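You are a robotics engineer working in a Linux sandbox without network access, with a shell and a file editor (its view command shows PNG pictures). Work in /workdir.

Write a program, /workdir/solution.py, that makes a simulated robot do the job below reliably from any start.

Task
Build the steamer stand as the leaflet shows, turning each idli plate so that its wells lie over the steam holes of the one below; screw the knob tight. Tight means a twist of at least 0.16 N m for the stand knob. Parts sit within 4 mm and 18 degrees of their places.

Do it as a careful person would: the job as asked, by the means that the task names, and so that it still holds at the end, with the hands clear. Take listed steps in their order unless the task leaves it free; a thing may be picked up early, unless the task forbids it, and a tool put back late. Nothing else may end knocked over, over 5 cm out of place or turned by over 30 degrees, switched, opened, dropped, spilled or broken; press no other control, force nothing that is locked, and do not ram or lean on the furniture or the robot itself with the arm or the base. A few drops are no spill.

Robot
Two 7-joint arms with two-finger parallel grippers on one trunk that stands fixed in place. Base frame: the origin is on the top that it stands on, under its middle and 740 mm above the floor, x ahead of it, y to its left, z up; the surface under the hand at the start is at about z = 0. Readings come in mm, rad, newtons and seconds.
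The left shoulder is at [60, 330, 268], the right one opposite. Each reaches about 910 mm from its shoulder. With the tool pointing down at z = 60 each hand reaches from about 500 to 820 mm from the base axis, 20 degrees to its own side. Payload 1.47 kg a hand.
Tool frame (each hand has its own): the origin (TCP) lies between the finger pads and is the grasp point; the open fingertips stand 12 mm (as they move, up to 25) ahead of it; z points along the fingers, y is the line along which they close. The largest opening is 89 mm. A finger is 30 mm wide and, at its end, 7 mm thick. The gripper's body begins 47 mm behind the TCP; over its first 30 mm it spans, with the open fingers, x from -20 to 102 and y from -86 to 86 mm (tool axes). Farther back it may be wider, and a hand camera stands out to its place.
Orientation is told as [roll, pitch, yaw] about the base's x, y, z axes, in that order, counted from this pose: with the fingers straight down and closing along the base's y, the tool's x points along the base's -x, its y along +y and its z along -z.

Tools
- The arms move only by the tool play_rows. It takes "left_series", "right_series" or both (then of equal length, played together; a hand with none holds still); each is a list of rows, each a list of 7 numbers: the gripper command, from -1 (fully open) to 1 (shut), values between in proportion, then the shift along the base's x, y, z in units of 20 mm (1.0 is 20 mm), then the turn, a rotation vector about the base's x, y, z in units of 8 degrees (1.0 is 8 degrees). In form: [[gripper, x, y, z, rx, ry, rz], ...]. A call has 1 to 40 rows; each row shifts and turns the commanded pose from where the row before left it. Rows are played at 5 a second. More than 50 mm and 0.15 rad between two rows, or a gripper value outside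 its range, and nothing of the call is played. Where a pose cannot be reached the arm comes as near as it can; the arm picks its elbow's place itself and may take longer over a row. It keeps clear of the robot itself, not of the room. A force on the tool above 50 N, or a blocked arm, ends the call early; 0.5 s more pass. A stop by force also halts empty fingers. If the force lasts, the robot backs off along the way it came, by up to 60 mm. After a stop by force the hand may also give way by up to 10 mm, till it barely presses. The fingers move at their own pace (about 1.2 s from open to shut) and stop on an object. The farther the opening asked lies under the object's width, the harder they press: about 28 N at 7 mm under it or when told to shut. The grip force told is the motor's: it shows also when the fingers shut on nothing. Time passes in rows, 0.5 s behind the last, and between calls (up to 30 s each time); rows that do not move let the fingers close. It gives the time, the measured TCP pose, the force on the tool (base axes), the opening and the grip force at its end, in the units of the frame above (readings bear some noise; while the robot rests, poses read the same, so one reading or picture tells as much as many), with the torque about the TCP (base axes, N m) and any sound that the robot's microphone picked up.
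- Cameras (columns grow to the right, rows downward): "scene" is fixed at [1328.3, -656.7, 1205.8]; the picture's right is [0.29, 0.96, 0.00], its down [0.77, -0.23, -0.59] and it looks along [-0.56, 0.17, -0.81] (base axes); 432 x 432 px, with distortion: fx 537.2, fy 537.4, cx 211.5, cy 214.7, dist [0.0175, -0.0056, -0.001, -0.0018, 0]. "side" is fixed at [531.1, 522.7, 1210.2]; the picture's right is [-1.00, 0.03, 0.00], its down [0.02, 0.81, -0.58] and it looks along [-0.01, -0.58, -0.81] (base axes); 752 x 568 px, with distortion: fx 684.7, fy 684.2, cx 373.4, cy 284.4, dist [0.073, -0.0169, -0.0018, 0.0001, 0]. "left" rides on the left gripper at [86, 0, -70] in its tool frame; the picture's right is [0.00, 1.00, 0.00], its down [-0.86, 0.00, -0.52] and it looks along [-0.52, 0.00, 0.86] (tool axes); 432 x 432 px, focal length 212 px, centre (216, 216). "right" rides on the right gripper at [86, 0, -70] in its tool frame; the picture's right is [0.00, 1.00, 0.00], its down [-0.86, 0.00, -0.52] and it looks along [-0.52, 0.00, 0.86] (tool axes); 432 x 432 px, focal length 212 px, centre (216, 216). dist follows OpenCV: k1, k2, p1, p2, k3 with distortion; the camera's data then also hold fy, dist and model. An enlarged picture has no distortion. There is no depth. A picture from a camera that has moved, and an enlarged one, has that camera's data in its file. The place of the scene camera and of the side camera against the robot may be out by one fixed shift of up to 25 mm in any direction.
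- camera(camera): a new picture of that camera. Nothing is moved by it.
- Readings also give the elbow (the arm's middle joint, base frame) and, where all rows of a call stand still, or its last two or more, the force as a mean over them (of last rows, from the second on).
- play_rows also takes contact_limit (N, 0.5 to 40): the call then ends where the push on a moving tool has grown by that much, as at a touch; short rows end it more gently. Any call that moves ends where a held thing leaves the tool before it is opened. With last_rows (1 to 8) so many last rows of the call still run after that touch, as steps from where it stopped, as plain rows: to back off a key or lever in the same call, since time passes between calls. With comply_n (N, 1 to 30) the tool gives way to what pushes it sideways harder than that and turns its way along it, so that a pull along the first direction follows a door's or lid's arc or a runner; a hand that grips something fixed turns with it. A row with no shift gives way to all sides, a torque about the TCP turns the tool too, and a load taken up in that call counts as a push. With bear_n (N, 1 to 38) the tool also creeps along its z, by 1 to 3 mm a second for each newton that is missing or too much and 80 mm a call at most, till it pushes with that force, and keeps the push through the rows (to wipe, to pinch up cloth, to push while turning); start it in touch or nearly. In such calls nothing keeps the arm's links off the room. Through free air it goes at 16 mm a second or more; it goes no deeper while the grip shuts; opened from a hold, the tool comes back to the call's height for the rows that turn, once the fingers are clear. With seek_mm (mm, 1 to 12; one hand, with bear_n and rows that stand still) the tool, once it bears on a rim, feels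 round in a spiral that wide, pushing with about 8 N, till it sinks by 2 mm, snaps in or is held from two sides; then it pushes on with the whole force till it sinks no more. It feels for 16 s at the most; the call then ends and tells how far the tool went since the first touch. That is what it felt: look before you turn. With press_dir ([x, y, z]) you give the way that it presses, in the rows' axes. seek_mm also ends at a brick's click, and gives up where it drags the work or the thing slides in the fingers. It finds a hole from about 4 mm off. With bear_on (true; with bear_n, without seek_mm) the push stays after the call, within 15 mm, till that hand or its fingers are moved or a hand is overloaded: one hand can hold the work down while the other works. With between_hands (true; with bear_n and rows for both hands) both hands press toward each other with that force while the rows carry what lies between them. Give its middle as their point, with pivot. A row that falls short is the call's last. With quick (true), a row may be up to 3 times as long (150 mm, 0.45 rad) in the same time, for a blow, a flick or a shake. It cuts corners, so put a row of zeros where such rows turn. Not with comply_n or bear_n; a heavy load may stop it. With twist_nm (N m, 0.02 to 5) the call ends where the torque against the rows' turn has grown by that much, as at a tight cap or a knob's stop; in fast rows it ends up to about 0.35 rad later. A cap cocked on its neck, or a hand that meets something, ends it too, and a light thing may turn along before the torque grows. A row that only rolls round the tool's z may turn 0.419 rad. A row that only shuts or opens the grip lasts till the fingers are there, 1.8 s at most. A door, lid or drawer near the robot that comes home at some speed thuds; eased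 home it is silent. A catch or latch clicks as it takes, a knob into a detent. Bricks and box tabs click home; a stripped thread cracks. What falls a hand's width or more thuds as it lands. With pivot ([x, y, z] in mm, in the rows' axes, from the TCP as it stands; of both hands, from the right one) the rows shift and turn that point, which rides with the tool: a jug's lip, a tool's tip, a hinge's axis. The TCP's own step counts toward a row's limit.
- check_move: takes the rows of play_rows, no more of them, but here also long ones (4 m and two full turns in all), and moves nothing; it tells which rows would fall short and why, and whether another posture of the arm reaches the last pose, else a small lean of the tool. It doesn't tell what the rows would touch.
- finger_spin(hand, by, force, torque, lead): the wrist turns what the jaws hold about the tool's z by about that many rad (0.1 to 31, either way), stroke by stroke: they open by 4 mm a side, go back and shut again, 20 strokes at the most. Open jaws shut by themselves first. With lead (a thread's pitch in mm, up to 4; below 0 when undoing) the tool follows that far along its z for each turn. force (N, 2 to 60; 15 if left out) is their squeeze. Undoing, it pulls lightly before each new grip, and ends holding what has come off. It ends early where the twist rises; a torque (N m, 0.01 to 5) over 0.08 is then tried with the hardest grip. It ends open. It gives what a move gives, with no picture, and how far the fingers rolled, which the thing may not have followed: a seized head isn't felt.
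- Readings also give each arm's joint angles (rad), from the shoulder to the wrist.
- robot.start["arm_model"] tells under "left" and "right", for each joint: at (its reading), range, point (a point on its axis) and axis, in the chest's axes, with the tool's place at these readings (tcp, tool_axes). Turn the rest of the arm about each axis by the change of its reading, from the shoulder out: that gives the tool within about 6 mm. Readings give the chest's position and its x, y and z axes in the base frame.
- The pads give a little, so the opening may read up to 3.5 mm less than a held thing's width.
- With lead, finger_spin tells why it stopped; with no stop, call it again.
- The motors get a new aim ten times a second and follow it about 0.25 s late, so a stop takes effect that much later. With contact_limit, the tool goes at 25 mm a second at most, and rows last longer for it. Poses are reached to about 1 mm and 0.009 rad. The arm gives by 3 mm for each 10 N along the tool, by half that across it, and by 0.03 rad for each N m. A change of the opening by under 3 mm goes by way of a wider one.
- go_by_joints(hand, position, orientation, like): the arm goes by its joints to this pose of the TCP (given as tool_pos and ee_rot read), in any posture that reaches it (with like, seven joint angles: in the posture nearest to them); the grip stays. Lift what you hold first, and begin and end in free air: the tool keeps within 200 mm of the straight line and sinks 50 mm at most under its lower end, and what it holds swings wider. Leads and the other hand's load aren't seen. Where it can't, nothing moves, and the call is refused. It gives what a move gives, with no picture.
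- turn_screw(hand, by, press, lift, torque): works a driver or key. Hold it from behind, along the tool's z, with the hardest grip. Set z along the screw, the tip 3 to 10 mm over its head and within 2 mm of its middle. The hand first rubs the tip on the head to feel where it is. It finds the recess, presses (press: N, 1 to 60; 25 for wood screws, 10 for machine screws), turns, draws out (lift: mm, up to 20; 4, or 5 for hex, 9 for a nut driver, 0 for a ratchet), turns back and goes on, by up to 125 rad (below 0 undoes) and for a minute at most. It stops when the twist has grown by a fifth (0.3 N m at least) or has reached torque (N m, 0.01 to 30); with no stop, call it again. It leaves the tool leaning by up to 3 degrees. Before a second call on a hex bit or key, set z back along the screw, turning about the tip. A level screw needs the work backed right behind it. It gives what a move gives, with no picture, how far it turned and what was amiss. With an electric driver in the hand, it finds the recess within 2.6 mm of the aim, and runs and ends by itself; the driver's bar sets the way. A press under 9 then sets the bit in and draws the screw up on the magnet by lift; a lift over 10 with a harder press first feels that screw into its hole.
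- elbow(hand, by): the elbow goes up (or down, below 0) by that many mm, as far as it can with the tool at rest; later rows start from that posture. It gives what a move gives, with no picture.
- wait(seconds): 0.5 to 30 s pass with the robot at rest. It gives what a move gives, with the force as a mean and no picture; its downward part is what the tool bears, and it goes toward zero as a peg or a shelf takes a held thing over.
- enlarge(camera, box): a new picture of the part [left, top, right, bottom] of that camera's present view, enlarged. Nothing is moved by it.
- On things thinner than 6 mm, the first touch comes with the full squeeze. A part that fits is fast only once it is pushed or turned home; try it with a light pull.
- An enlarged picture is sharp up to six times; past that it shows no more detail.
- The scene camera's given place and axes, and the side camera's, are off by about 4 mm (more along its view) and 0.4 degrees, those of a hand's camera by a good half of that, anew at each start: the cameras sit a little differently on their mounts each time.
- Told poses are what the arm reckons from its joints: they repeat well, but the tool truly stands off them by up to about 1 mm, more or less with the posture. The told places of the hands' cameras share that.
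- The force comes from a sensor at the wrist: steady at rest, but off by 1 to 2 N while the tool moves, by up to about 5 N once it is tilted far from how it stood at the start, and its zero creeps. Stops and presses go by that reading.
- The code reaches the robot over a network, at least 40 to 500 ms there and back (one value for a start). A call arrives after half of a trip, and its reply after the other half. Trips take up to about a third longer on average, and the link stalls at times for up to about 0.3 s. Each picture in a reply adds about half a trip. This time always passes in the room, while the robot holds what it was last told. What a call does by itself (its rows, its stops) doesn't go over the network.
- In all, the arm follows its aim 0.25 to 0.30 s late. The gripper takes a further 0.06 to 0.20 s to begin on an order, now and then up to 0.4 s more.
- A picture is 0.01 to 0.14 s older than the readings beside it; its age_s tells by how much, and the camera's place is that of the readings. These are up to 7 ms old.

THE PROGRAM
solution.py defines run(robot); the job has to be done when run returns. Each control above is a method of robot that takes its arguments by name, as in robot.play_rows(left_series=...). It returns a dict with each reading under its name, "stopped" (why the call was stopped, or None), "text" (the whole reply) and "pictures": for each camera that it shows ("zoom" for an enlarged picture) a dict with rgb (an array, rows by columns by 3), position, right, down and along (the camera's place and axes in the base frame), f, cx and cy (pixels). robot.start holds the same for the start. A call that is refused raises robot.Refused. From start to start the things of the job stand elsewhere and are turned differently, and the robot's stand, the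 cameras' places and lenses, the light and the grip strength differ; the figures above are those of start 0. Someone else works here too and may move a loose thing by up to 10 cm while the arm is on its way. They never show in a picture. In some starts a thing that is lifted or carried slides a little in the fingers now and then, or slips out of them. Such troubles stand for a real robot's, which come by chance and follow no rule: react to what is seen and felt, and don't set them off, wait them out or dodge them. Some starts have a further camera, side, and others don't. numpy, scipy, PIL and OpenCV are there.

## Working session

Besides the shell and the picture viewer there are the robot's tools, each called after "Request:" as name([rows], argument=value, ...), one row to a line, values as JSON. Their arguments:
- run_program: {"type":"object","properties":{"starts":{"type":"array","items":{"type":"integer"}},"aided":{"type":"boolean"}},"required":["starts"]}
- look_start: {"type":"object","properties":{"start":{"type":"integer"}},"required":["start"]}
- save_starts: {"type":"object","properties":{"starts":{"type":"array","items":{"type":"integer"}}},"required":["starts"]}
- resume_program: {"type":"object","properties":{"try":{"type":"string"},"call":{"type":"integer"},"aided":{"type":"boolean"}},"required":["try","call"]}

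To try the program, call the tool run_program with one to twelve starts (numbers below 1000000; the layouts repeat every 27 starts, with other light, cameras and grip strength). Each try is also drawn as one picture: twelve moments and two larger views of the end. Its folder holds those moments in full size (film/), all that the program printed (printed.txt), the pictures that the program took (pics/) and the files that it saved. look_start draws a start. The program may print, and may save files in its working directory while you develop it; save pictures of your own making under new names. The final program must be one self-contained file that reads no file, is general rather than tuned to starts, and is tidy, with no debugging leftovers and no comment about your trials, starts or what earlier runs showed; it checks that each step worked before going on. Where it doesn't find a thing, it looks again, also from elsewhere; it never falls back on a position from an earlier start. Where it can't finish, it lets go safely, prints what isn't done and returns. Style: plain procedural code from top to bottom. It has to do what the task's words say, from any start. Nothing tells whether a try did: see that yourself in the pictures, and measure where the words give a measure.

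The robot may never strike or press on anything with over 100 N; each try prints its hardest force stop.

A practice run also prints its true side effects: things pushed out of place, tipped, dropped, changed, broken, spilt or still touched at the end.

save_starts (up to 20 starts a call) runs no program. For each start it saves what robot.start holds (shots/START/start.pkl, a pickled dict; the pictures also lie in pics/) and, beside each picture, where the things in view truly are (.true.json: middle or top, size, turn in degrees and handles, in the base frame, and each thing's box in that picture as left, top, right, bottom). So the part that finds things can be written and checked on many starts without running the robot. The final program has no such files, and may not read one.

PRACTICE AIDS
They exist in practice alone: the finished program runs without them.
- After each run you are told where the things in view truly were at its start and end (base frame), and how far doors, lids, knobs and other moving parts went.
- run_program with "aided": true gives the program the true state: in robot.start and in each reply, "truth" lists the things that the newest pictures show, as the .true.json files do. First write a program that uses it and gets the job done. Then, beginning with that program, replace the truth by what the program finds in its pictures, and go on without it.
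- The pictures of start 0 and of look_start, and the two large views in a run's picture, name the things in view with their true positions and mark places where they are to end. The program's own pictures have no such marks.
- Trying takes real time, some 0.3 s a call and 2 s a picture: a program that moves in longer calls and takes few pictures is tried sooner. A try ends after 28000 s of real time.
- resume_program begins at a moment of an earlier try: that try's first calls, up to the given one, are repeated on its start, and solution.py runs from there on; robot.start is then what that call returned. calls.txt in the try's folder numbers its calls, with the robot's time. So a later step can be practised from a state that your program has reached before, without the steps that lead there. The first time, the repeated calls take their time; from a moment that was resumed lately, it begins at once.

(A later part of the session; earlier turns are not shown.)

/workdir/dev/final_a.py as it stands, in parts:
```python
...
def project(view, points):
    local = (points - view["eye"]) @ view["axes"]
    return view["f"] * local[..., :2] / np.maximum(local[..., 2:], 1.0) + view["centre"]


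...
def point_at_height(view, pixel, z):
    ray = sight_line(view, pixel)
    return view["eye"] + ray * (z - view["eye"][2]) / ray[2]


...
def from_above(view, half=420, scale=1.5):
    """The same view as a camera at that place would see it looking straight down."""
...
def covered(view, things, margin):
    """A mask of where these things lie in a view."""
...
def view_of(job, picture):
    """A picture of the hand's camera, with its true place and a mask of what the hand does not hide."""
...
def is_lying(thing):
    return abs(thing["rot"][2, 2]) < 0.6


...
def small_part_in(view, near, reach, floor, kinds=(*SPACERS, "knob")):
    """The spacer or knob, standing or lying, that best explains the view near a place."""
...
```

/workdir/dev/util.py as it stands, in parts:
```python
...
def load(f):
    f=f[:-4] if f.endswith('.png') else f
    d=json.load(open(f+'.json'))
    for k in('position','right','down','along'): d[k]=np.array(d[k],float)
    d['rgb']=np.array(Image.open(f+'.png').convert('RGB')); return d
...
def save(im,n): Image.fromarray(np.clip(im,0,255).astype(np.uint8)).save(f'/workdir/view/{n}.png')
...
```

Request:
run_program(starts=[189,190,191,192,193,194,195,196,197,198,199,200])

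```text
start 189: the program ran to its end; ended at 699 s after 797 calls; force stops 0; side effects: idli long0 on the floor; picture: runs/024_start189/film.png
truly, at the start (base frame, mm): steamer stand middle [501.0, -395.0, 107.0], turned 130.0 degrees; dhokla pan middle [883.0, -596.0, 23.0], turned 131.0 degrees; short spacer middle [602.0, -163.0, 7.0], turned 45.0 degrees; dhokla pan middle [676.0, -725.0, 23.0], turned -152.0 degrees; long spacer middle [660.0, -213.0, 13.0], turned -104.0 degrees; idli plate middle [554.0, -567.0, 24.0], turned -134.0 degrees; long spacer middle [638.0, -334.0, 13.0], turned -113.0 degrees; idli plate middle [408.0, -203.0, 24.0], turned 44.0 degrees; long spacer middle [638.0, -247.0, 13.0], turned -55.0 degrees; idli plate middle [182.0, -162.0, 24.0], turned 35.0 degrees; long spacer middle [404.0, -480.0, 13.0], turned 58.0 degrees; idli plate middle [303.0, 31.0, 22.0], turned 27.0 degrees; short spacer middle [406.0, -335.0, 19.0], turned 121.0 degrees; stand knob middle [687.0, -270.0, 13.0], turned 162.0 degrees; plate board middle [341.0, -175.0, 6.0], turned 135.0 degrees; steamer stand leaflet middle [283.0, -619.0, 133.0], turned 123.0 degrees
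truly, at the end (base frame, mm): steamer stand middle [502.0, -397.0, 107.0], turned 130.0 degrees; dhokla pan middle [502.0, -397.0, 61.0], turned 130.0 degrees; short spacer middle [602.0, -163.0, 7.0], turned 45.0 degrees; dhokla pan middle [503.0, -397.0, 25.0], turned -152.0 degrees; long spacer middle [412.0, -208.0, -732.0], turned -51.0 degrees; idli plate middle [502.0, -398.0, 155.0], turned -87.0 degrees; long spacer middle [502.0, -397.0, 114.0], turned -120.0 degrees; idli plate middle [502.0, -397.0, 126.0], turned 94.0 degrees; long spacer middle [503.0, -397.0, 142.0], turned -45.0 degrees; idli plate middle [182.0, -162.0, 24.0], turned 35.0 degrees; idli plate middle [503.0, -397.0, 98.0], turned 30.0 degrees; stand knob middle [687.0, -270.0, 13.0], turned 162.0 degrees; plate board middle [341.0, -175.0, 6.0], turned 135.0 degrees
Not done: putting on the long spacer; putting on the idli plate; putting on the short spacer; putting on the knob.

start 190: the program ran to its end; ended at 708 s after 464 calls; force stops 0; side effects: none; picture: runs/024_start190/film.png
truly, at the start (base frame, mm): steamer stand middle [520.0, -357.0, 107.0], turned 135.0 degrees; dhokla pan middle [844.0, -521.0, 23.0], turned -79.0 degrees; short spacer middle [727.0, -340.0, 19.0], turned -135.0 degrees; dhokla pan middle [685.0, -741.0, 23.0], turned -39.0 degrees; long spacer middle [734.0, -417.0, 25.0], turned -165.0 degrees; idli plate middle [570.0, -532.0, 24.0], turned 141.0 degrees; long spacer middle [435.0, -481.0, 13.0], turned -167.0 degrees; idli plate middle [327.0, -291.0, 24.0], turned -8.0 degrees; long spacer middle [619.0, -218.0, 13.0], turned -14.0 degrees; idli plate middle [169.0, -170.0, 24.0], turned 56.0 degrees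; long spacer middle [445.0, -36.0, 25.0], turned -142.0 degrees; idli plate middle [274.0, 16.0, 21.0], turned -136.0 degrees; short spacer middle [435.0, -213.0, 19.0], turned 71.0 degrees; stand knob middle [425.0, -422.0, 13.0], turned -89.0 degrees; steamer stand leaflet middle [308.0, -636.0, 133.0], turned 127.0 degrees; plate board middle [343.0, -159.0, 6.0], turned 135.0 degrees
truly, at the end (base frame, mm): steamer stand middle [521.0, -357.0, 107.0], turned 133.0 degrees; dhokla pan middle [521.0, -358.0, 61.0], turned -76.0 degrees; short spacer middle [521.0, -358.0, 193.0], turned -145.0 degrees; dhokla pan middle [520.0, -358.0, 25.0], turned -41.0 degrees; long spacer middle [521.0, -358.0, 170.0], turned -154.0 degrees; idli plate middle [521.0, -357.0, 98.0], turned 133.0 degrees; long spacer middle [521.0, -358.0, 85.0], turned -161.0 degrees; idli plate middle [520.0, -357.0, 126.0], turned -47.0 degrees; long spacer middle [521.0, -358.0, 113.0], turned -9.0 degrees; idli plate middle [521.0, -358.0, 183.0], turned 73.0 degrees; long spacer middle [521.0, -358.0, 142.0], turned -137.0 degrees; idli plate middle [521.0, -357.0, 155.0], turned -107.0 degrees; short spacer middle [521.0, -357.0, 43.0], turned 73.0 degrees; stand knob middle [521.0, -357.0, 214.0], turned 173.0 degrees; plate board middle [343.0, -159.0, 6.0], turned 135.0 degrees
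The knob is tight, at 0.28 N m.
The steamer stand is built.

start 191: the program ran to its end; ended at 1064 s after 960 calls; force stops 0; side effects: none; picture: runs/024_start191/film.png
truly, at the start (base frame, mm): steamer stand middle [535.0, -268.0, 107.0], turned 66.0 degrees; dhokla pan middle [871.0, -468.0, 23.0], turned 132.0 degrees; short spacer middle [626.0, -172.0, 7.0], turned 178.0 degrees; dhokla pan middle [723.0, -652.0, 23.0], turned -173.0 degrees; long spacer middle [433.0, -351.0, 13.0], turned -80.0 degrees; idli plate middle [627.0, -443.0, 24.0], turned -39.0 degrees; long spacer middle [734.0, -390.0, 25.0], turned 37.0 degrees; idli plate middle [361.0, -180.0, 24.0], turned 134.0 degrees; long spacer middle [586.0, -127.0, 13.0], turned -95.0 degrees; idli plate middle [143.0, -112.0, 22.0], turned -45.0 degrees; long spacer middle [562.0, -32.0, 8.0], turned -44.0 degrees; idli plate middle [267.0, 23.0, 24.0], turned 42.0 degrees; short spacer middle [239.0, -228.0, 7.0], turned -131.0 degrees; stand knob middle [471.0, -411.0, 13.0], turned -89.0 degrees; plate board middle [343.0, -88.0, 6.0], turned 135.0 degrees; steamer stand leaflet middle [282.0, -540.0, 133.0], turned 143.0 degrees
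truly, at the end (base frame, mm): steamer stand middle [533.0, -269.0, 107.0], turned 66.0 degrees; dhokla pan middle [533.0, -268.0, 61.0], turned 131.0 degrees; short spacer middle [533.0, -269.0, 43.0], turned -180.0 degrees; dhokla pan middle [534.0, -269.0, 25.0], turned -171.0 degrees; long spacer middle [533.0, -269.0, 85.0], turned -129.0 degrees; idli plate middle [533.0, -269.0, 98.0], turned -45.0 degrees; long spacer middle [533.0, -268.0, 142.0], turned 45.0 degrees; idli plate middle [406.0, -98.0, 24.0], turned 141.0 degrees; long spacer middle [534.0, -269.0, 114.0], turned -105.0 degrees; idli plate middle [533.0, -269.0, 155.0], turned -45.0 degrees; long spacer middle [562.0, -32.0, 8.0], turned -44.0 degrees; idli plate middle [533.0, -269.0, 126.0], turned 15.0 degrees; short spacer middle [239.0, -228.0, 7.0], turned -131.0 degrees; stand knob middle [471.0, -411.0, 13.0], turned -89.0 degrees; plate board middle [343.0, -88.0, 6.0], turned 135.0 degrees; steamer stand leaflet middle [282.0, -540.0, 133.0], turned 143.0 degrees
Not done: putting on the long spacer; putting on the idli plate; putting on the short spacer; putting on the knob.

start 192: the program ran to its end; ended at 752 s after 497 calls; force stops 0; side effects: none; picture: runs/024_start192/film.png
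truly, at the start (base frame, mm): steamer stand middle [537.0, -359.0, 107.0], turned 139.0 degrees; dhokla pan middle [869.0, -524.0, 23.0], turned 109.0 degrees; short spacer middle [801.0, -342.0, 7.0], turned 169.0 degrees; dhokla pan middle [780.0, -700.0, 23.0], turned -50.0 degrees; long spacer middle [617.0, -286.0, 13.0], turned 48.0 degrees; idli plate middle [586.0, -548.0, 24.0], turned 147.0 degrees; long spacer middle [676.0, -415.0, 25.0], turned 54.0 degrees; idli plate middle [328.0, -276.0, 24.0], turned -177.0 degrees; long spacer middle [415.0, -435.0, 13.0], turned 79.0 degrees; idli plate middle [135.0, -178.0, 23.0], turned 115.0 degrees; long spacer middle [669.0, -215.0, 13.0], turned -179.0 degrees; idli plate middle [313.0, -7.0, 24.0], turned 55.0 degrees; short spacer middle [565.0, -111.0, 7.0], turned 158.0 degrees; stand knob middle [456.0, -176.0, 25.0], turned -58.0 degrees; steamer stand leaflet middle [305.0, -635.0, 133.0], turned 135.0 degrees; plate board middle [333.0, -156.0, 6.0], turned 133.0 degrees
truly, at the end (base frame, mm): steamer stand middle [538.0, -358.0, 107.0], turned 135.0 degrees; dhokla pan middle [538.0, -358.0, 61.0], turned 105.0 degrees; short spacer middle [538.0, -358.0, 193.0], turned 160.0 degrees; dhokla pan middle [538.0, -359.0, 25.0], turned -53.0 degrees; long spacer middle [538.0, -358.0, 85.0], turned 52.0 degrees; idli plate middle [538.0, -359.0, 126.0], turned 117.0 degrees; long spacer middle [539.0, -358.0, 142.0], turned 57.0 degrees; idli plate middle [538.0, -359.0, 155.0], turned 175.0 degrees; long spacer middle [538.0, -358.0, 113.0], turned 39.0 degrees; idli plate middle [538.0, -359.0, 183.0], turned 115.0 degrees; long spacer middle [538.0, -359.0, 170.0], turned -176.0 degrees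; idli plate middle [538.0, -359.0, 98.0], turned 56.0 degrees; short spacer middle [539.0, -359.0, 43.0], turned 148.0 degrees; stand knob middle [538.0, -358.0, 214.0], turned 20.0 degrees; plate board middle [333.0, -156.0, 6.0], turned 133.0 degrees
The knob is tight, at 0.27 N m.
The steamer stand is built.

start 193: the program ran to its end; ended at 752 s after 475 calls; force stops 0; side effects: none; picture: runs/024_start193/film.png
truly, at the start (base frame, mm): steamer stand middle [520.0, -286.0, 107.0], turned 135.0 degrees; dhokla pan middle [824.0, -451.0, 23.0], turned 40.0 degrees; short spacer middle [497.0, -397.0, 7.0], turned 65.0 degrees; dhokla pan middle [701.0, -657.0, 23.0], turned -106.0 degrees; long spacer middle [641.0, -281.0, 8.0], turned 49.0 degrees; idli plate middle [590.0, -478.0, 24.0], turned 146.0 degrees; long spacer middle [425.0, -354.0, 13.0], turned -155.0 degrees; idli plate middle [332.0, -239.0, 24.0], turned 63.0 degrees; long spacer middle [641.0, -342.0, 25.0], turned 3.0 degrees; idli plate middle [223.0, -88.0, 24.0], turned -130.0 degrees; long spacer middle [553.0, -151.0, 8.0], turned 51.0 degrees; idli plate middle [343.0, 32.0, 24.0], turned 160.0 degrees; short spacer middle [527.0, -81.0, 19.0], turned -4.0 degrees; stand knob middle [429.0, -89.0, 25.0], turned 125.0 degrees; steamer stand leaflet middle [301.0, -530.0, 133.0], turned 134.0 degrees; plate board middle [343.0, -88.0, 6.0], turned 135.0 degrees
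truly, at the end (base frame, mm): steamer stand middle [520.0, -286.0, 107.0], turned 134.0 degrees; dhokla pan middle [520.0, -286.0, 61.0], turned 34.0 degrees; short spacer middle [519.0, -286.0, 43.0], turned 102.0 degrees; dhokla pan middle [520.0, -287.0, 25.0], turned -108.0 degrees; long spacer middle [520.0, -286.0, 170.0], turned 30.0 degrees; idli plate middle [520.0, -286.0, 155.0], turned 104.0 degrees; long spacer middle [520.0, -287.0, 85.0], turned -152.0 degrees; idli plate middle [520.0, -286.0, 183.0], turned 44.0 degrees; long spacer middle [520.0, -286.0, 113.0], turned 13.0 degrees; idli plate middle [520.0, -287.0, 98.0], turned -136.0 degrees; long spacer middle [519.0, -286.0, 142.0], turned 44.0 degrees; idli plate middle [519.0, -286.0, 126.0], turned 164.0 degrees; short spacer middle [519.0, -286.0, 193.0], turned 3.0 degrees; stand knob middle [520.0, -286.0, 214.0], turned -8.0 degrees; plate board middle [343.0, -88.0, 6.0], turned 135.0 degrees; steamer stand leaflet middle [301.0, -530.0, 133.0], turned 134.0 degrees
The knob is tight, at 0.28 N m.
The steamer stand is built.

start 194: the program ran to its end; ended at 1001 s after 827 calls; force stops 0; side effects: none; picture: runs/024_start194/film.png
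truly, at the start (base frame, mm): steamer stand middle [485.0, -334.0, 107.0], turned 131.0 degrees; dhokla pan middle [843.0, -555.0, 23.0], turned -46.0 degrees; short spacer middle [618.0, -296.0, 7.0], turned -3.0 degrees; dhokla pan middle [713.0, -706.0, 23.0], turned 110.0 degrees; long spacer middle [735.0, -412.0, 25.0], turned -21.0 degrees; idli plate middle [588.0, -533.0, 24.0], turned 145.0 degrees; long spacer middle [442.0, -460.0, 13.0], turned 93.0 degrees; idli plate middle [364.0, -229.0, 24.0], turned -127.0 degrees; long spacer middle [547.0, -214.0, 13.0], turned 115.0 degrees; idli plate middle [136.0, -171.0, 22.0], turned 65.0 degrees; long spacer middle [509.0, -51.0, 8.0], turned 134.0 degrees; idli plate middle [293.0, -9.0, 24.0], turned 56.0 degrees; short spacer middle [371.0, -89.0, 19.0], turned 162.0 degrees; stand knob middle [638.0, -411.0, 25.0], turned 98.0 degrees; steamer stand leaflet middle [343.0, -657.0, 133.0], turned 131.0 degrees; plate board middle [328.0, -143.0, 6.0], turned 135.0 degrees
truly, at the end (base frame, mm): steamer stand middle [489.0, -332.0, 107.0], turned 128.0 degrees; dhokla pan middle [489.0, -332.0, 61.0], turned -49.0 degrees; short spacer middle [489.0, -331.0, 43.0], turned -14.0 degrees; dhokla pan middle [489.0, -331.0, 25.0], turned 108.0 degrees; long spacer middle [489.0, -331.0, 142.0], turned -33.0 degrees; idli plate middle [489.0, -331.0, 155.0], turned 101.0 degrees; long spacer middle [490.0, -331.0, 113.0], turned 84.0 degrees; idli plate middle [490.0, -332.0, 98.0], turned -139.0 degrees; long spacer middle [489.0, -331.0, 85.0], turned 101.0 degrees; idli plate middle [489.0, -332.0, 183.0], turned 41.0 degrees; long spacer middle [489.0, -332.0, 170.0], turned 146.0 degrees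; idli plate middle [489.0, -331.0, 126.0], turned 41.0 degrees; short spacer middle [489.0, -332.0, 193.0], turned 161.0 degrees; stand knob middle [489.0, -332.0, 214.0], turned -141.0 degrees; plate board middle [328.0, -143.0, 6.0], turned 135.0 degrees
The knob is tight, at 0.26 N m.
The steamer stand is built.

start 195: the program ran to its end; ended at 801 s after 507 calls; force stops 0; side effects: none; picture: runs/024_start195/film.png
truly, at the start (base frame, mm): steamer stand middle [610.0, -264.0, 107.0], turned -39.0 degrees; dhokla pan middle [880.0, -544.0, 23.0], turned 178.0 degrees; short spacer middle [728.0, -571.0, 19.0], turned 96.0 degrees; dhokla pan middle [664.0, -727.0, 21.0], turned 63.0 degrees; long spacer middle [826.0, -379.0, 13.0], turned -68.0 degrees; idli plate middle [560.0, -525.0, 24.0], turned 173.0 degrees; long spacer middle [682.0, -305.0, 8.0], turned 44.0 degrees; idli plate middle [391.0, -302.0, 24.0], turned -135.0 degrees; long spacer middle [468.0, -380.0, 13.0], turned -123.0 degrees; idli plate middle [182.0, -149.0, 24.0], turned 135.0 degrees; long spacer middle [221.0, -275.0, 25.0], turned 34.0 degrees; idli plate middle [278.0, 17.0, 22.0], turned -123.0 degrees; short spacer middle [518.0, -131.0, 19.0], turned 90.0 degrees; stand knob middle [378.0, -447.0, 13.0], turned -59.0 degrees; steamer stand leaflet middle [282.0, -567.0, 133.0], turned 132.0 degrees; plate board middle [331.0, -164.0, 6.0], turned 132.0 degrees
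truly, at the end (base frame, mm): steamer stand middle [611.0, -265.0, 107.0], turned -40.0 degrees; dhokla pan middle [612.0, -266.0, 61.0], turned 176.0 degrees; short spacer middle [612.0, -265.0, 193.0], turned 103.0 degrees; dhokla pan middle [612.0, -266.0, 25.0], turned 62.0 degrees; long spacer middle [612.0, -266.0, 142.0], turned -61.0 degrees; idli plate middle [611.0, -265.0, 126.0], turned 165.0 degrees; long spacer middle [611.0, -265.0, 85.0], turned 104.0 degrees; idli plate middle [611.0, -266.0, 98.0], turned -136.0 degrees; long spacer middle [611.0, -266.0, 113.0], turned -121.0 degrees; idli plate middle [611.0, -265.0, 183.0], turned 165.0 degrees; long spacer middle [612.0, -266.0, 170.0], turned 40.0 degrees; idli plate middle [611.0, -265.0, 155.0], turned -136.0 degrees; short spacer middle [611.0, -265.0, 43.0], turned 89.0 degrees; stand knob middle [611.0, -265.0, 214.0], turned 175.0 degrees; plate board middle [331.0, -164.0, 6.0], turned 132.0 degrees
The knob is tight, at 0.24 N m.
The steamer stand is built.

start 196: the program ran to its end; ended at 756 s after 455 calls; force stops 0; side effects: none; picture: runs/024_start196/film.png
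truly, at the start (base frame, mm): steamer stand middle [455.0, -425.0, 107.0], turned -49.0 degrees; dhokla pan middle [863.0, -591.0, 23.0], turned 147.0 degrees; short spacer middle [773.0, -400.0, 19.0], turned -171.0 degrees; dhokla pan middle [729.0, -734.0, 23.0], turned -141.0 degrees; long spacer middle [712.0, -466.0, 25.0], turned 123.0 degrees; idli plate middle [585.0, -543.0, 24.0], turned 140.0 degrees; long spacer middle [627.0, -310.0, 13.0], turned 136.0 degrees; idli plate middle [343.0, -279.0, 24.0], turned -175.0 degrees; long spacer middle [610.0, -338.0, 13.0], turned 48.0 degrees; idli plate middle [223.0, -159.0, 24.0], turned -130.0 degrees; long spacer middle [612.0, -230.0, 13.0], turned 51.0 degrees; idli plate middle [368.0, -18.0, 24.0], turned 29.0 degrees; short spacer middle [694.0, -248.0, 7.0], turned -46.0 degrees; stand knob middle [561.0, -201.0, 17.0], turned 46.0 degrees; steamer stand leaflet middle [259.0, -580.0, 133.0], turned 131.0 degrees; plate board middle [343.0, -159.0, 6.0], turned 135.0 degrees
truly, at the end (base frame, mm): steamer stand middle [458.0, -426.0, 107.0], turned -53.0 degrees; dhokla pan middle [458.0, -426.0, 61.0], turned 143.0 degrees; short spacer middle [458.0, -426.0, 193.0], turned -171.0 degrees; dhokla pan middle [458.0, -427.0, 25.0], turned -143.0 degrees; long spacer middle [458.0, -426.0, 170.0], turned 126.0 degrees; idli plate middle [458.0, -426.0, 126.0], turned 86.0 degrees; long spacer middle [458.0, -426.0, 85.0], turned 139.0 degrees; idli plate middle [458.0, -426.0, 155.0], turned 146.0 degrees; long spacer middle [458.0, -426.0, 113.0], turned 41.0 degrees; idli plate middle [458.0, -427.0, 183.0], turned -155.0 degrees; long spacer middle [458.0, -426.0, 142.0], turned 39.0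 degrees; idli plate middle [458.0, -426.0, 98.0], turned 26.0 degrees; short spacer middle [458.0, -426.0, 43.0], turned -43.0 degrees; stand knob middle [458.0, -426.0, 214.0], turned 114.0 degrees; plate board middle [343.0, -159.0, 6.0], turned 135.0 degrees
The knob is tight, at 0.24 N m.
The steamer stand is built.

start 197: the program ran to its end; ended at 668 s after 441 calls; force stops 0; side effects: none; picture: runs/024_start197/film.png
truly, at the start (base frame, mm): steamer stand middle [403.0, -416.0, 107.0], turned -40.0 degrees; dhokla pan middle [842.0, -570.0, 22.0], turned -122.0 degrees; short spacer middle [595.0, -194.0, 7.0], turned -120.0 degrees; dhokla pan middle [650.0, -677.0, 23.0], turned -143.0 degrees; long spacer middle [636.0, -278.0, 8.0], turned 15.0 degrees; idli plate middle [551.0, -510.0, 24.0], turned 147.0 degrees; long spacer middle [494.0, -222.0, 13.0], turned -78.0 degrees; idli plate middle [302.0, -247.0, 24.0], turned -176.0 degrees; long spacer middle [738.0, -305.0, 13.0], turned 41.0 degrees; idli plate middle [185.0, -124.0, 24.0], turned -131.0 degrees; long spacer middle [450.0, -274.0, 13.0], turned -43.0 degrees; idli plate middle [308.0, -7.0, 24.0], turned 159.0 degrees; short spacer middle [458.0, -97.0, 19.0], turned -102.0 degrees; stand knob middle [607.0, -372.0, 25.0], turned 174.0 degrees; steamer stand leaflet middle [304.0, -624.0, 133.0], turned 131.0 degrees; plate board middle [305.0, -127.0, 6.0], turned 134.0 degrees
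truly, at the end (base frame, mm): steamer stand middle [406.0, -417.0, 107.0], turned -42.0 degrees; dhokla pan middle [407.0, -417.0, 61.0], turned -123.0 degrees; short spacer middle [406.0, -417.0, 193.0], turned -123.0 degrees; dhokla pan middle [407.0, -417.0, 25.0], turned -139.0 degrees; long spacer middle [406.0, -417.0, 170.0], turned 88.0 degrees; idli plate middle [407.0, -417.0, 126.0], turned 103.0 degrees; long spacer middle [407.0, -417.0, 113.0], turned -93.0 degrees; idli plate middle [406.0, -416.0, 155.0], turned 166.0 degrees; long spacer middle [406.0, -417.0, 142.0], turned 26.0 degrees; idli plate middle [406.0, -417.0, 183.0], turned -135.0 degrees; long spacer middle [406.0, -416.0, 85.0], turned -37.0 degrees; idli plate middle [407.0, -417.0, 98.0], turned 163.0 degrees; short spacer middle [407.0, -417.0, 43.0], turned -111.0 degrees; stand knob middle [406.0, -417.0, 214.0], turned -127.0 degrees; plate board middle [305.0, -127.0, 6.0], turned 134.0 degrees
The knob is tight, at 0.25 N m.
The steamer stand is built.

start 198: the program ran to its end; ended at 792 s after 1079 calls; force stops 0; side effects: none; picture: runs/024_start198/film.png
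truly, at the start (base frame, mm): steamer stand middle [488.0, -297.0, 107.0], turned -153.0 degrees; dhokla pan middle [890.0, -514.0, 23.0], turned -52.0 degrees; short spacer middle [759.0, -399.0, 19.0], turned 162.0 degrees; dhokla pan middle [739.0, -663.0, 23.0], turned -75.0 degrees; long spacer middle [552.0, -192.0, 13.0], turned -65.0 degrees; idli plate middle [600.0, -502.0, 24.0], turned -173.0 degrees; long spacer middle [697.0, -168.0, 13.0], turned 153.0 degrees; idli plate middle [263.0, -196.0, 24.0], turned -52.0 degrees; long spacer middle [525.0, -81.0, 25.0], turned -43.0 degrees; idli plate middle [159.0, -53.0, 24.0], turned -138.0 degrees; long spacer middle [621.0, -163.0, 13.0], turned 5.0 degrees; idli plate middle [375.0, 50.0, 24.0], turned 127.0 degrees; short spacer middle [649.0, -250.0, 7.0], turned 143.0 degrees; stand knob middle [740.0, -219.0, 13.0], turned 27.0 degrees; steamer stand leaflet middle [323.0, -556.0, 133.0], turned 139.0 degrees; plate board middle [314.0, -78.0, 6.0], turned 130.0 degrees
truly, at the end (base frame, mm): steamer stand middle [487.0, -299.0, 107.0], turned -154.0 degrees; dhokla pan middle [487.0, -299.0, 61.0], turned -57.0 degrees; short spacer middle [488.0, -299.0, 43.0], turned 103.0 degrees; dhokla pan middle [487.0, -300.0, 25.0], turned -76.0 degrees; long spacer middle [552.0, -192.0, 13.0], turned -65.0 degrees; idli plate middle [487.0, -299.0, 98.0], turned -180.0 degrees; long spacer middle [697.0, -168.0, 13.0], turned 153.0 degrees; idli plate middle [263.0, -196.0, 24.0], turned -52.0 degrees; long spacer middle [487.0, -298.0, 85.0], turned -36.0 degrees; idli plate middle [159.0, -53.0, 24.0], turned -138.0 degrees; long spacer middle [621.0, -163.0, 13.0], turned 5.0 degrees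; idli plate middle [375.0, 50.0, 24.0], turned 127.0 degrees; short spacer middle [649.0, -250.0, 7.0], turned 143.0 degrees; stand knob middle [740.0, -219.0, 13.0], turned 27.0 degrees; steamer stand leaflet middle [323.0, -556.0, 133.0], turned 139.0 degrees; plate board middle [314.0, -78.0, 6.0], turned 130.0 degrees
Not done: putting on the long spacer; putting on the idli plate; putting on the long spacer; putting on the idli plate; putting on the long spacer; putting on the idli plate; putting on the short spacer; putting on the knob.

start 199: the program ran to its end; ended at 724 s after 448 calls; force stops 0; side effects: none; picture: runs/024_start199/film.png
truly, at the start (base frame, mm): steamer stand middle [550.0, -265.0, 107.0], turned 139.0 degrees; dhokla pan middle [863.0, -444.0, 23.0], turned 12.0 degrees; short spacer middle [731.0, -260.0, 19.0], turned -86.0 degrees; dhokla pan middle [727.0, -625.0, 23.0], turned 59.0 degrees; long spacer middle [643.0, -167.0, 13.0], turned 124.0 degrees; idli plate middle [568.0, -486.0, 24.0], turned 135.0 degrees; long spacer middle [533.0, -100.0, 25.0], turned -63.0 degrees; idli plate middle [347.0, -233.0, 24.0], turned 143.0 degrees; long spacer middle [582.0, -159.0, 13.0], turned -91.0 degrees; idli plate middle [227.0, -86.0, 24.0], turned -130.0 degrees; long spacer middle [525.0, 14.0, 8.0], turned 144.0 degrees; idli plate middle [387.0, 33.0, 24.0], turned 139.0 degrees; short spacer middle [490.0, -120.0, 19.0], turned -77.0 degrees; stand knob middle [489.0, -396.0, 13.0], turned -34.0 degrees; steamer stand leaflet middle [335.0, -566.0, 133.0], turned 143.0 degrees; plate board middle [348.0, -86.0, 6.0], turned 135.0 degrees
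truly, at the end (base frame, mm): steamer stand middle [551.0, -265.0, 107.0], turned 138.0 degrees; dhokla pan middle [552.0, -265.0, 61.0], turned 7.0 degrees; short spacer middle [551.0, -265.0, 193.0], turned -108.0 degrees; dhokla pan middle [551.0, -265.0, 25.0], turned 58.0 degrees; long spacer middle [552.0, -266.0, 113.0], turned 117.0 degrees; idli plate middle [552.0, -265.0, 98.0], turned 133.0 degrees; long spacer middle [551.0, -265.0, 142.0], turned -76.0 degrees; idli plate middle [552.0, -265.0, 183.0], turned -166.0 degrees; long spacer middle [552.0, -265.0, 85.0], turned -85.0 degrees; idli plate middle [552.0, -265.0, 155.0], turned -106.0 degrees; long spacer middle [551.0, -265.0, 170.0], turned 73.0 degrees; idli plate middle [552.0, -265.0, 126.0], turned 73.0 degrees; short spacer middle [552.0, -265.0, 43.0], turned -78.0 degrees; stand knob middle [551.0, -265.0, 214.0], turned -129.0 degrees; plate board middle [348.0, -86.0, 6.0], turned 135.0 degrees; steamer stand leaflet middle [335.0, -566.0, 133.0], turned 143.0 degrees
The knob is tight, at 0.27 N m.
The steamer stand is built.

start 200: the program ran to its end; ended at 696 s after 441 calls; force stops 0; side effects: none; picture: runs/024_start200/film.png
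truly, at the start (base frame, mm): steamer stand middle [514.0, -307.0, 107.0], turned 132.0 degrees; dhokla pan middle [876.0, -436.0, 23.0], turned 18.0 degrees; short spacer middle [697.0, -359.0, 19.0], turned -41.0 degrees; dhokla pan middle [691.0, -678.0, 22.0], turned 147.0 degrees; long spacer middle [411.0, -395.0, 13.0], turned -109.0 degrees; idli plate middle [598.0, -463.0, 24.0], turned 145.0 degrees; long spacer middle [582.0, -66.0, 13.0], turned 118.0 degrees; idli plate middle [343.0, -209.0, 24.0], turned -175.0 degrees; long spacer middle [650.0, -346.0, 25.0], turned 79.0 degrees; idli plate middle [142.0, -104.0, 24.0], turned 169.0 degrees; long spacer middle [512.0, -13.0, 13.0], turned -129.0 degrees; idli plate middle [394.0, 26.0, 24.0], turned 135.0 degrees; short spacer middle [653.0, -260.0, 7.0], turned -166.0 degrees; stand knob middle [587.0, -143.0, 13.0], turned -106.0 degrees; steamer stand leaflet middle [301.0, -563.0, 133.0], turned 142.0 degrees; plate board middle [343.0, -88.0, 6.0], turned 135.0 degrees
truly, at the end (base frame, mm): steamer stand middle [518.0, -306.0, 107.0], turned 128.0 degrees; dhokla pan middle [518.0, -306.0, 61.0], turned 15.0 degrees; short spacer middle [518.0, -306.0, 193.0], turned -37.0 degrees; dhokla pan middle [518.0, -306.0, 25.0], turned 145.0 degrees; long spacer middle [518.0, -305.0, 85.0], turned -135.0 degrees; idli plate middle [518.0, -307.0, 98.0], turned 147.0 degrees; long spacer middle [518.0, -306.0, 142.0], turned 116.0 degrees; idli plate middle [518.0, -306.0, 155.0], turned 147.0 degrees; long spacer middle [518.0, -305.0, 113.0], turned 83.0 degrees; idli plate middle [518.0, -306.0, 183.0], turned -153.0 degrees; long spacer middle [518.0, -306.0, 170.0], turned -125.0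 degrees; idli plate middle [518.0, -306.0, 126.0], turned 87.0 degrees; short spacer middle [517.0, -306.0, 43.0], turned 168.0 degrees; stand knob middle [518.0, -306.0, 214.0], turned -21.0 degrees; plate board middle [343.0, -88.0, 6.0], turned 135.0 degrees; steamer stand leaflet middle [301.0, -563.0, 133.0], turned 142.0 degrees
The knob is tight, at 0.25 N m.
The steamer stand is built.
```

View /workdir/runs/024_start198/film.png

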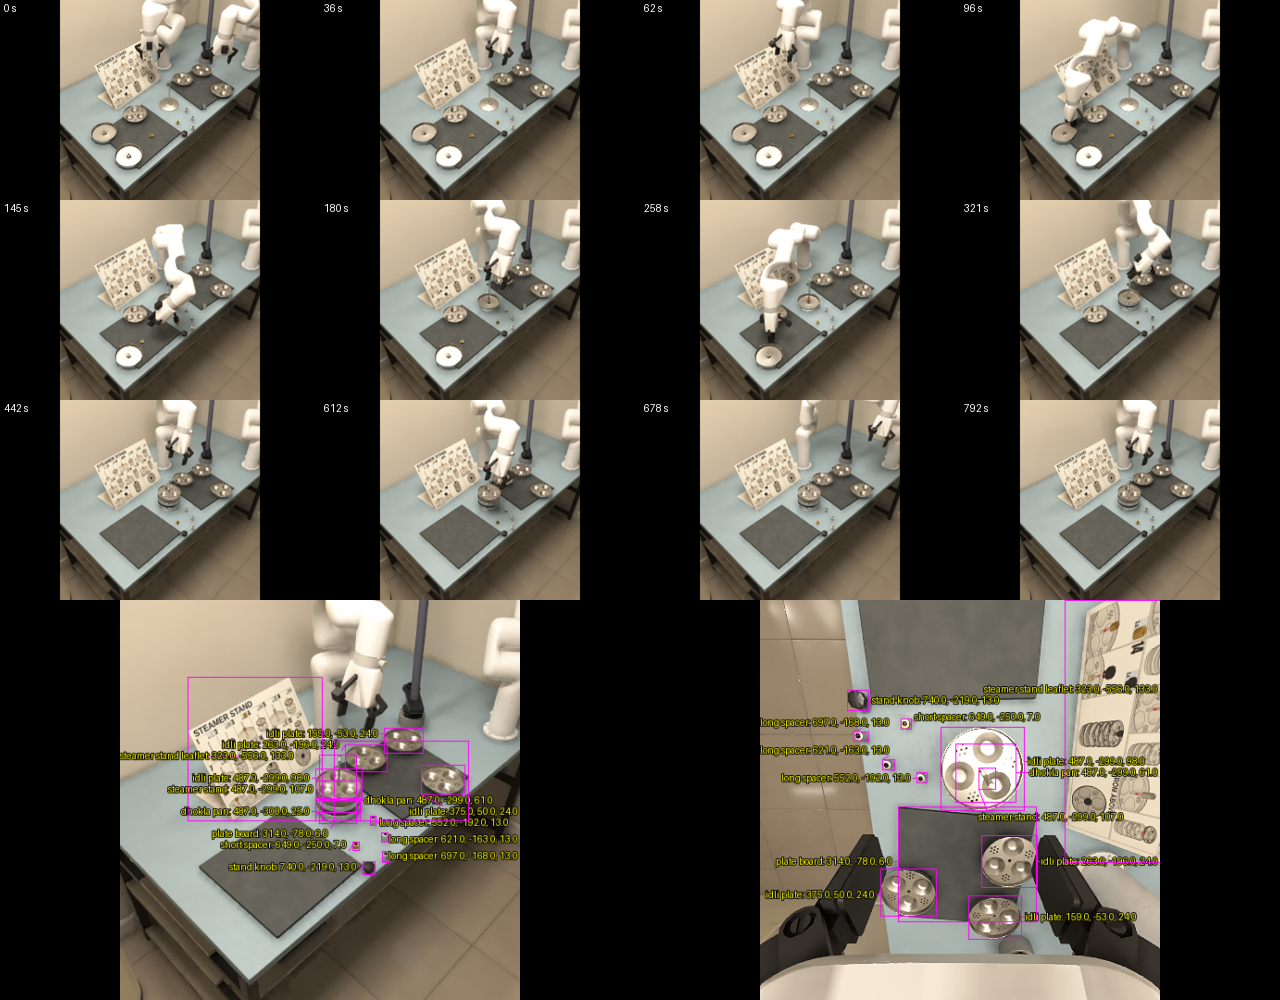

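```bash
cd /workdir && ls runs/024_start198 runs/024_start198/film && ls runs/024_start198/pics | wc -l && ls runs/024_start198/pics | head -8 && ls runs/024_start198/pics | tail -3; head -c 1500 runs/024_start198/calls.txt; ls dev
```

```text
runs/024_start198:
calls.txt
film
film.png
pics
printed.txt
solution.py

runs/024_start198/film:
00_0s.png
01_36s.png
02_62s.png
03_96s.png
04_145s.png
05_180s.png
06_258s.png
07_321s.png
08_442s.png
09_612s.png
10_678s.png
11_792s.png
1742
000_left.json
000_left.png
000_right.json
000_right.png
000_scene.json
000_scene.png
000_side.json
000_side.png
997_right.png
999_right.json
999_right.png
1 3.8 s play_rows
2 6.8 s go_by_joints
3 6.9 s camera
4 9.0 s go_by_joints
5 9.2 s camera
6 11.7 s go_by_joints
7 11.8 s camera
8 13.8 s go_by_joints
9 13.9 s camera
10 14.2 s enlarge
11 15.4 s go_by_joints
12 15.5 s enlarge
13 17.1 s go_by_joints
14 17.2 s enlarge
15 19.6 s go_by_joints
16 19.7 s enlarge
17 23.0 s go_by_joints
18 23.1 s enlarge
19 25.1 s go_by_joints
20 25.2 s enlarge
21 27.4 s go_by_joints
22 27.6 s enlarge
23 29.5 s go_by_joints
24 29.7 s camera
25 29.9 s enlarge
26 30.5 s enlarge
27 31.0 s enlarge
28 31.3 s enlarge
29 31.7 s enlarge
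30 32.1 s enlarge
31 32.4 s enlarge
32 32.8 s enlarge
33 33.1 s enlarge
34 33.5 s enlarge
35 34.0 s enlarge
36 34.4 s enlarge
37 34.8 s enlarge
38 35.1 s enlarge
39 35.5 s enlarge
40 35.9 s enlarge
41 37.9 s go_by_joints
42 38.0 s camera
43 38.3 s enlarge
44 38.8 s enlarge
45 39.3 s enlarge
46 39.9 s enlarge
47 40.2 s enlarge
48 40.6 s enlarge
49 41.0 s enlarge
50 41.4 s enlarge
51 41.8 s enlarge
52 42.1 s enlarge
53 42.5 s enlarge
54 42.9 s enlarge
55 43.3 s enlarge
56 43.7 s enlarge
57 44.1 s enlarge
58 44.5 s enlarge
59 44.8 s enlarge
60 45.2 s enlarge
61 45.6 s enlarge
62 48.6 s go_by_joints
63 48.8 s camera
64 49.0 s enlarge
65 49.5 s enlarge
66 50.1 s enlarge
67 50.5 s enlarge
68 50.9 s enlarge
69 53.0 s go_by_joints
70 53.1 s camera
71 53.5 s enlarge
72 53.9 s enlarge
73 56.4 s go_by_joints
74 56.5 s camera
75 57.0 s enlarge
76 57.6 s enlarge
77 58.0 s enlarge
78 58.4 s enlarge
79 58.7 s enlarge
80 61.6 s go_by_joints
8b1.py
b2.py
base.py
before_tidy.py
cal8.pkl
dbg.py
dry.txt
e1.py
e2.py
e3.py
e4.py
e5.py
e6.py
e7.py
final_a.py
good_020.py
good_023_dbg.py
kin0.py
lg.py
list.py
mk.sh
p0.py
p1.py
p2.py
p3.py
p4.py
p4_old.py
pics.py
res.py
rs.py
sheet.py
st.py
t1.py
t10.py
t11.py
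t12.py
t13.py
t14.py
t15.py
t16.py
t17.py
t2.py
t20.py
t21.py
t22.py
t23.py
t24.py
t25.py
t26.py
t27.py
t28.py
t29.py
t3.py
t30.py
t31.py
t32.py
t33.py
t34.py
t35.py
t36.py
t37.py
t4.py
t5.py
t6.py
t7.py
t8.py
t9.py
t9b.py
t9c.py
tr.py
truth.py
tv.py
util.py
v8.py
wide.pkl
```

```bash
cd /workdir && ls runs/024_start198/pics | sed -n 9,30p | tr '\n' ' '; cat runs/024_start198/pics/026_*.json; cat > dev/fp.py <<'EOF'
# helpers for pictures of final-build runs
import sys, json, glob, os, numpy as np, cv2, importlib.util, pickle
from PIL import Image
def load_sol():
    src=''.join(open(f'/workdir/dev/p{i}.py').read() for i in range(5))
    import types; m=types.ModuleType('S'); exec(compile(src,'sol','exec'),m.__dict__); return m
S=load_sol()
def pic(run,start,n):
    f=glob.glob(f'/workdir/runs/{run}_start{start}/pics/{n:03d}_*.png')
    f=[x for x in f if 'right' in x or 'zoom' in x]
    if not f: return None
    p=json.load(open(f[0][:-4]+'.json')); p={k:(np.array(v,float) if isinstance(v,list) else v) for k,v in p.items()}
    p['rgb']=np.array(Image.open(f[0]).convert('RGB')); p['zoom']='zoom' in f[0]; return p
def job0(run,start,opening=88.7):
    return dict(mount=np.zeros(6),lens=pic(run,start,0),opening=opening,held=None,boards=[],leaflets=[],stack=[],loose=[],misses=[])
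def calls(run,start):
    return [(int(l.split()[0]),float(l.split()[1]),' '.join(l.split()[3:])) for l in open(f'/workdir/runs/{run}_start{start}/calls.txt') if l.strip()]
def sheet(ims,labels,fn,cols=8,size=160):
    rows=(len(ims)+cols-1)//cols; out=np.zeros((rows*size,cols*size,3),np.uint8)
    for i,(im,l) in enumerate(zip(ims,labels)):
        t=cv2.resize(np.uint8(np.clip(im,0,255)),(size,size),interpolation=cv2.INTER_AREA).copy()
        cv2.putText(t,str(l),(2,12),0,0.42,(255,0,0),1)
        out[i//cols*size:(i//cols+1)*size,i%cols*size:(i%cols+1)*size]=t
    Image.fromarray(out).save(fn)
EOF
cd dev && cat > t40.py <<'EOF'
from fp import *
run,start=sys.argv[1],int(sys.argv[2]); job=job0(run,start); ims=[];ls=[]
for n in range(int(sys.argv[3]),int(sys.argv[4])):
    p=pic(run,start,n)
    if p is None or not p['zoom']: continue
    v=S.view_of(job,p); pl=S.point_at_height(v,np.array(p['rgb'].shape[:2])/2,22)
    t=S.small_part_in(v,pl,14,6)
    old=S.is_brass; S.is_brass=lambda v,t:t['kind']=='short'; u=S.small_part_in(v,pl,14,6); S.is_brass=old
    c=v['rgb'][S.covered(v,[u],0)&(v['clear']>0)]; y=(c[:,:2].mean(1)-c[:,2])/(c.max(1)+40)
    if u['score']>0.45: print(n,pl.round(),t['kind'],round(t['score'],2),'| any',u['kind'],S.is_lying(u),round(u['score'],2),'share',np.mean(y>0.23).round(2),np.percentile(y,[50,85]).round(2))
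    if u['score']>0.45: ims.append(p['rgb']);ls.append(n)
sheet(ims,ls,'/tmp/s40.png',6,200)
EOF
python t40.py 024 198 25 70
```

```text
004_right.json 004_right.png 006_right.json 006_right.png 008_right.json 008_right.png 011_right.json 011_right.png 012_zoom.json 012_zoom.png 014_zoom.json 014_zoom.png 016_zoom.json 016_zoom.png 019_zoom.json 019_zoom.png 021_zoom.json 021_zoom.png 024_zoom.json 024_zoom.png 026_zoom.json 026_zoom.png {"position": [578.0, -306.4, 333.3], "right": [-0.1007, -0.9949, 0.0026], "down": [-0.7926, 0.0818, 0.6042], "along": [-0.6013, 0.0587, -0.7969], "f": 1160.9, "cx": 224.2, "cy": 218.7, "age_s": 0.02}30 [523. -89.  22.] long 0.61 | any long False 0.61 share 0.0 [0.1  0.17]
52 [518. -83.  22.] long 0.71 | any long False 0.71 share 0.0 [0.1  0.13]
```

```bash
cd /workdir/dev && cat > t41.py <<'EOF'
from fp import *
run,start=sys.argv[1],int(sys.argv[2]); job=job0(run,start); ims=[];ls=[]
T=np.array(eval(sys.argv[5]),float)
for n in range(int(sys.argv[3]),int(sys.argv[4])):
    p=pic(run,start,n)
    if p is None or not p['zoom']: continue
    v=S.view_of(job,p); pl=S.point_at_height(v,np.array(p['rgb'].shape[:2])/2,22)
    if np.linalg.norm(T-pl[:2],axis=1).min()>25: continue
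    t=S.small_part_in(v,pl,14,6)
    old=S.is_brass; S.is_brass=lambda v,t:t['kind']=='short'; u=S.small_part_in(v,pl,14,6); S.is_brass=old
    c=v['rgb'][S.covered(v,[u],0)&(v['clear']>0)]; y=(c[:,:2].mean(1)-c[:,2])/(c.max(1)+40)
    print(n,pl.round(),v['eye'].round(),t['kind'],round(t['score'],2),'| any',u['kind'],S.is_lying(u),round(u['score'],2),'share',np.mean(y>0.23).round(2),np.percentile(y,[50,85]).round(2))
    ims.append(p['rgb']);ls.append(n)
sheet(ims,ls,'/tmp/s41.png',6,200)
EOF
python t41.py 024 198 25 200 "[(552,-192),(697,-168),(621,-163),(649,-250),(759,-399)]"
```

```text
74 [ 763. -405.   22.] [ 742. -501.  440.] short 0.89 | any short False 0.89 share 0.62 [0.28 0.43]
176 [ 758. -399.   22.] [ 758. -285.  148.] short 0.49 | any short False 0.49 share 0.99 [0.39 0.51]
```

View /tmp/s41.png

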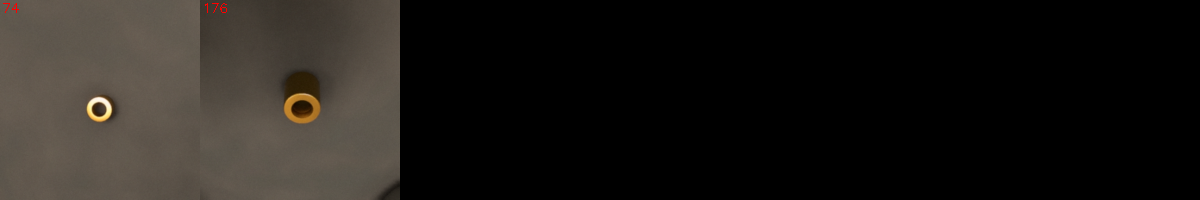

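```bash
cd /workdir/dev && cat > t42.py <<'EOF'
from fp import *
ims=[];ls=[]
for start in range(189,201):
    job=job0('024',start)
    n=[n for n in range(4,60) if (p:=pic('024',start,n)) and not p['zoom']][3]
    v=S.view_of(job,pic('024',start,n)); lv=S.from_above(v)
    g=cv2.medianBlur(np.uint8(lv['rgb']),41)
    px=S.project(lv,np.array([640*S.ALONG+260*S.OUTWARD,600*S.ALONG+30*S.OUTWARD])).astype(int)
    print(start,n,v['eye'].round(),[g[y,x] for x,y in px])
    ims.append(v['rgb']);ls.append(start)
sheet(ims,ls,'/tmp/s42.png',6,216)
EOF
python t42.py
```

```text
189 11 [ 552. -310.  440.] [array([172, 175, 166], dtype=uint8), array([200, 188, 177], dtype=uint8)]
190 11 [ 551. -311.  440.] [array([159, 176, 175], dtype=uint8), array([154, 170, 169], dtype=uint8)]
191 11 [ 552. -313.  440.] [array([188, 194, 183], dtype=uint8), array([185, 191, 180], dtype=uint8)]
192 11 [ 552. -311.  440.] [array([198, 207, 194], dtype=uint8), array([197, 208, 195], dtype=uint8)]
193 11 [ 552. -311.  440.] [array([181, 196, 201], dtype=uint8), array([188, 204, 208], dtype=uint8)]
194 11 [ 551. -311.  439.] [array([209, 217, 205], dtype=uint8), array([218, 225, 213], dtype=uint8)]
195 11 [ 552. -312.  440.] [array([254, 254, 253], dtype=uint8), array([174, 194, 199], dtype=uint8)]
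196 11 [ 552. -311.  440.] [array([182, 191, 187], dtype=uint8), array([249, 242, 231], dtype=uint8)]
197 11 [ 551. -310.  440.] [array([170, 181, 178], dtype=uint8), array([254, 254, 252], dtype=uint8)]
198 11 [ 551. -311.  440.] [array([200, 198, 187], dtype=uint8), array([201, 200, 189], dtype=uint8)]
199 11 [ 552. -312.  440.] [array([177, 193, 198], dtype=uint8), array([178, 196, 199], dtype=uint8)]
200 11 [ 551. -311.  440.] [array([187, 210, 222], dtype=uint8), array([179, 203, 216], dtype=uint8)]
```

View /tmp/s42.png

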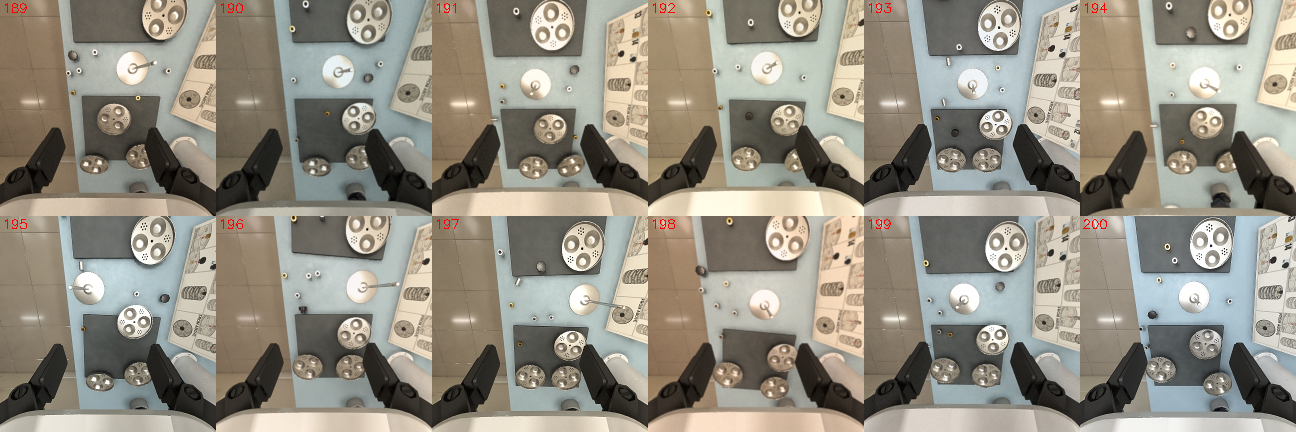

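```bash
cd /workdir/dev && ls ../runs | sed 's/_.*//' | sort | uniq -c | tr '\n' ' '; ls ../shots | wc -l; cat > t43.py <<'EOF'
from fp import *
import re
R=[]
for d in sorted(glob.glob('/workdir/runs/0[12][0-9]_start*')):
    run,start=re.search(r'(\d+)_start(\d+)',d).groups()
    if int(run)<17: continue
    try:
        job=job0(run,start)
        ns=[n for n in range(4,20) if (p:=pic(run,start,n)) and not p['zoom'] and np.linalg.norm(p['position']-[551,-311,440])<8]
        v=S.view_of(job,pic(run,start,ns[0]))
    except Exception as e: continue
    lv=S.from_above(v,560,2)
    def col(al,out):
        pts=np.array([a*S.ALONG+o*S.OUTWARD for a in al for o in out]); px=S.project(lv,pts).astype(int)
        return np.median(lv['rgb'][px[:,1],px[:,0]],0)
    table=col(range(560,620,5),range(0,260,5)); b1=col(range(400,450,5),range(180,260,5)); b2=col(range(790,900,5),range(170,260,5)); floor=col(range(500,800,10),range(480,600,10))
    body=np.median(v['rgb'][400:425,120:310].reshape(-1,3),0); fing=np.median(v['rgb'][300:330,75:95].reshape(-1,3),0)
    w=lambda c: np.log(c[0]/c[1:].mean())
    R.append([int(run),int(start),w(table),w(b1),w(b2),w(floor),w(body),w(fing),table.mean(),b1.mean(),floor.mean(),*np.log(b1/b1.mean())])
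R=np.array(R); np.set_printoptions(suppress=True,precision=3,linewidth=200)
print(len(R)); print(R[np.argsort(R[:,2])][[0,1,2,len(R)//2,-6,-5,-4,-3,-2,-1]])
for name,k in (('b1',3),('b2',4),('body',6),('fing',7)):
    print(name,'table-ref',np.percentile(R[:,2]-R[:,k],[0,5,50,95,100]),'floor-ref',np.percentile(R[:,5]-R[:,k],[0,5,50,95,100]))
print(np.percentile(R[:,-3:],[0,50,100],axis=0))
EOF
python t43.py
```

```text
      1 003       1 004       1 005       3 006       4 007      10 008      12 009       1 010       3 011       6 012       1 013       1 014       2 015       1 016       1 017       1 018       6 019      10 020      12 021       1 022      12 023      12 024 40
52
[[ 19.    129.     -0.241  -0.152  -0.154   0.034  -0.09   -0.072 205.593  92.604 126.57   -0.104   0.032   0.064]
 [ 21.    185.     -0.227  -0.151  -0.128   0.045  -0.072  -0.078 188.535  82.576 121.332  -0.103   0.04    0.055]
 [ 20.    135.     -0.208  -0.128  -0.114   0.073  -0.046  -0.041 195.55   86.82  127.764  -0.087   0.037   0.045]
 [ 23.    162.     -0.054   0.097   0.063   0.225   0.134   0.14  175.917  79.502 121.578   0.063   0.022  -0.092]
 [ 24.    192.     -0.011   0.085   0.107   0.251   0.066   0.185 219.266  91.603 150.551   0.056   0.036  -0.099]
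 [ 19.    120.     -0.004   0.088   0.102   0.264   0.142   0.186 201.568  88.527 131.567   0.058   0.039  -0.105]
 [ 24.    194.      0.001   0.09    0.11    0.252   0.119   0.19  219.611  95.477 140.64    0.059   0.029  -0.095]
 [ 24.    189.      0.003   0.233   0.122   0.285   0.167   0.182 185.456  92.685 117.787   0.149   0.013  -0.192]
 [ 24.    191.      0.016   0.102   0.115   0.279   0.157   0.209 191.573  79.674 118.523   0.067   0.026  -0.1  ]
 [ 24.    198.      0.04    0.14    0.157   0.314   0.184   0.261 192.705  81.155 120.568   0.091   0.01   -0.112]]
b1 table-ref [-0.23  -0.106 -0.089 -0.075 -0.07 ] floor-ref [0.052 0.157 0.182 0.197 0.201]
b2 table-ref [-0.121 -0.118 -0.106 -0.092 -0.087] floor-ref [0.142 0.148 0.166 0.18  0.188]
body table-ref [-0.188 -0.165 -0.152 -0.089 -0.039] floor-ref [0.091 0.106 0.121 0.168 0.219]
fing table-ref [-0.228 -0.211 -0.192 -0.158 -0.147] floor-ref [0.052 0.056 0.082 0.112 0.123]
[[-0.104  0.009 -0.192]
 [ 0.024  0.026 -0.055]
 [ 0.149  0.049  0.064]]
```

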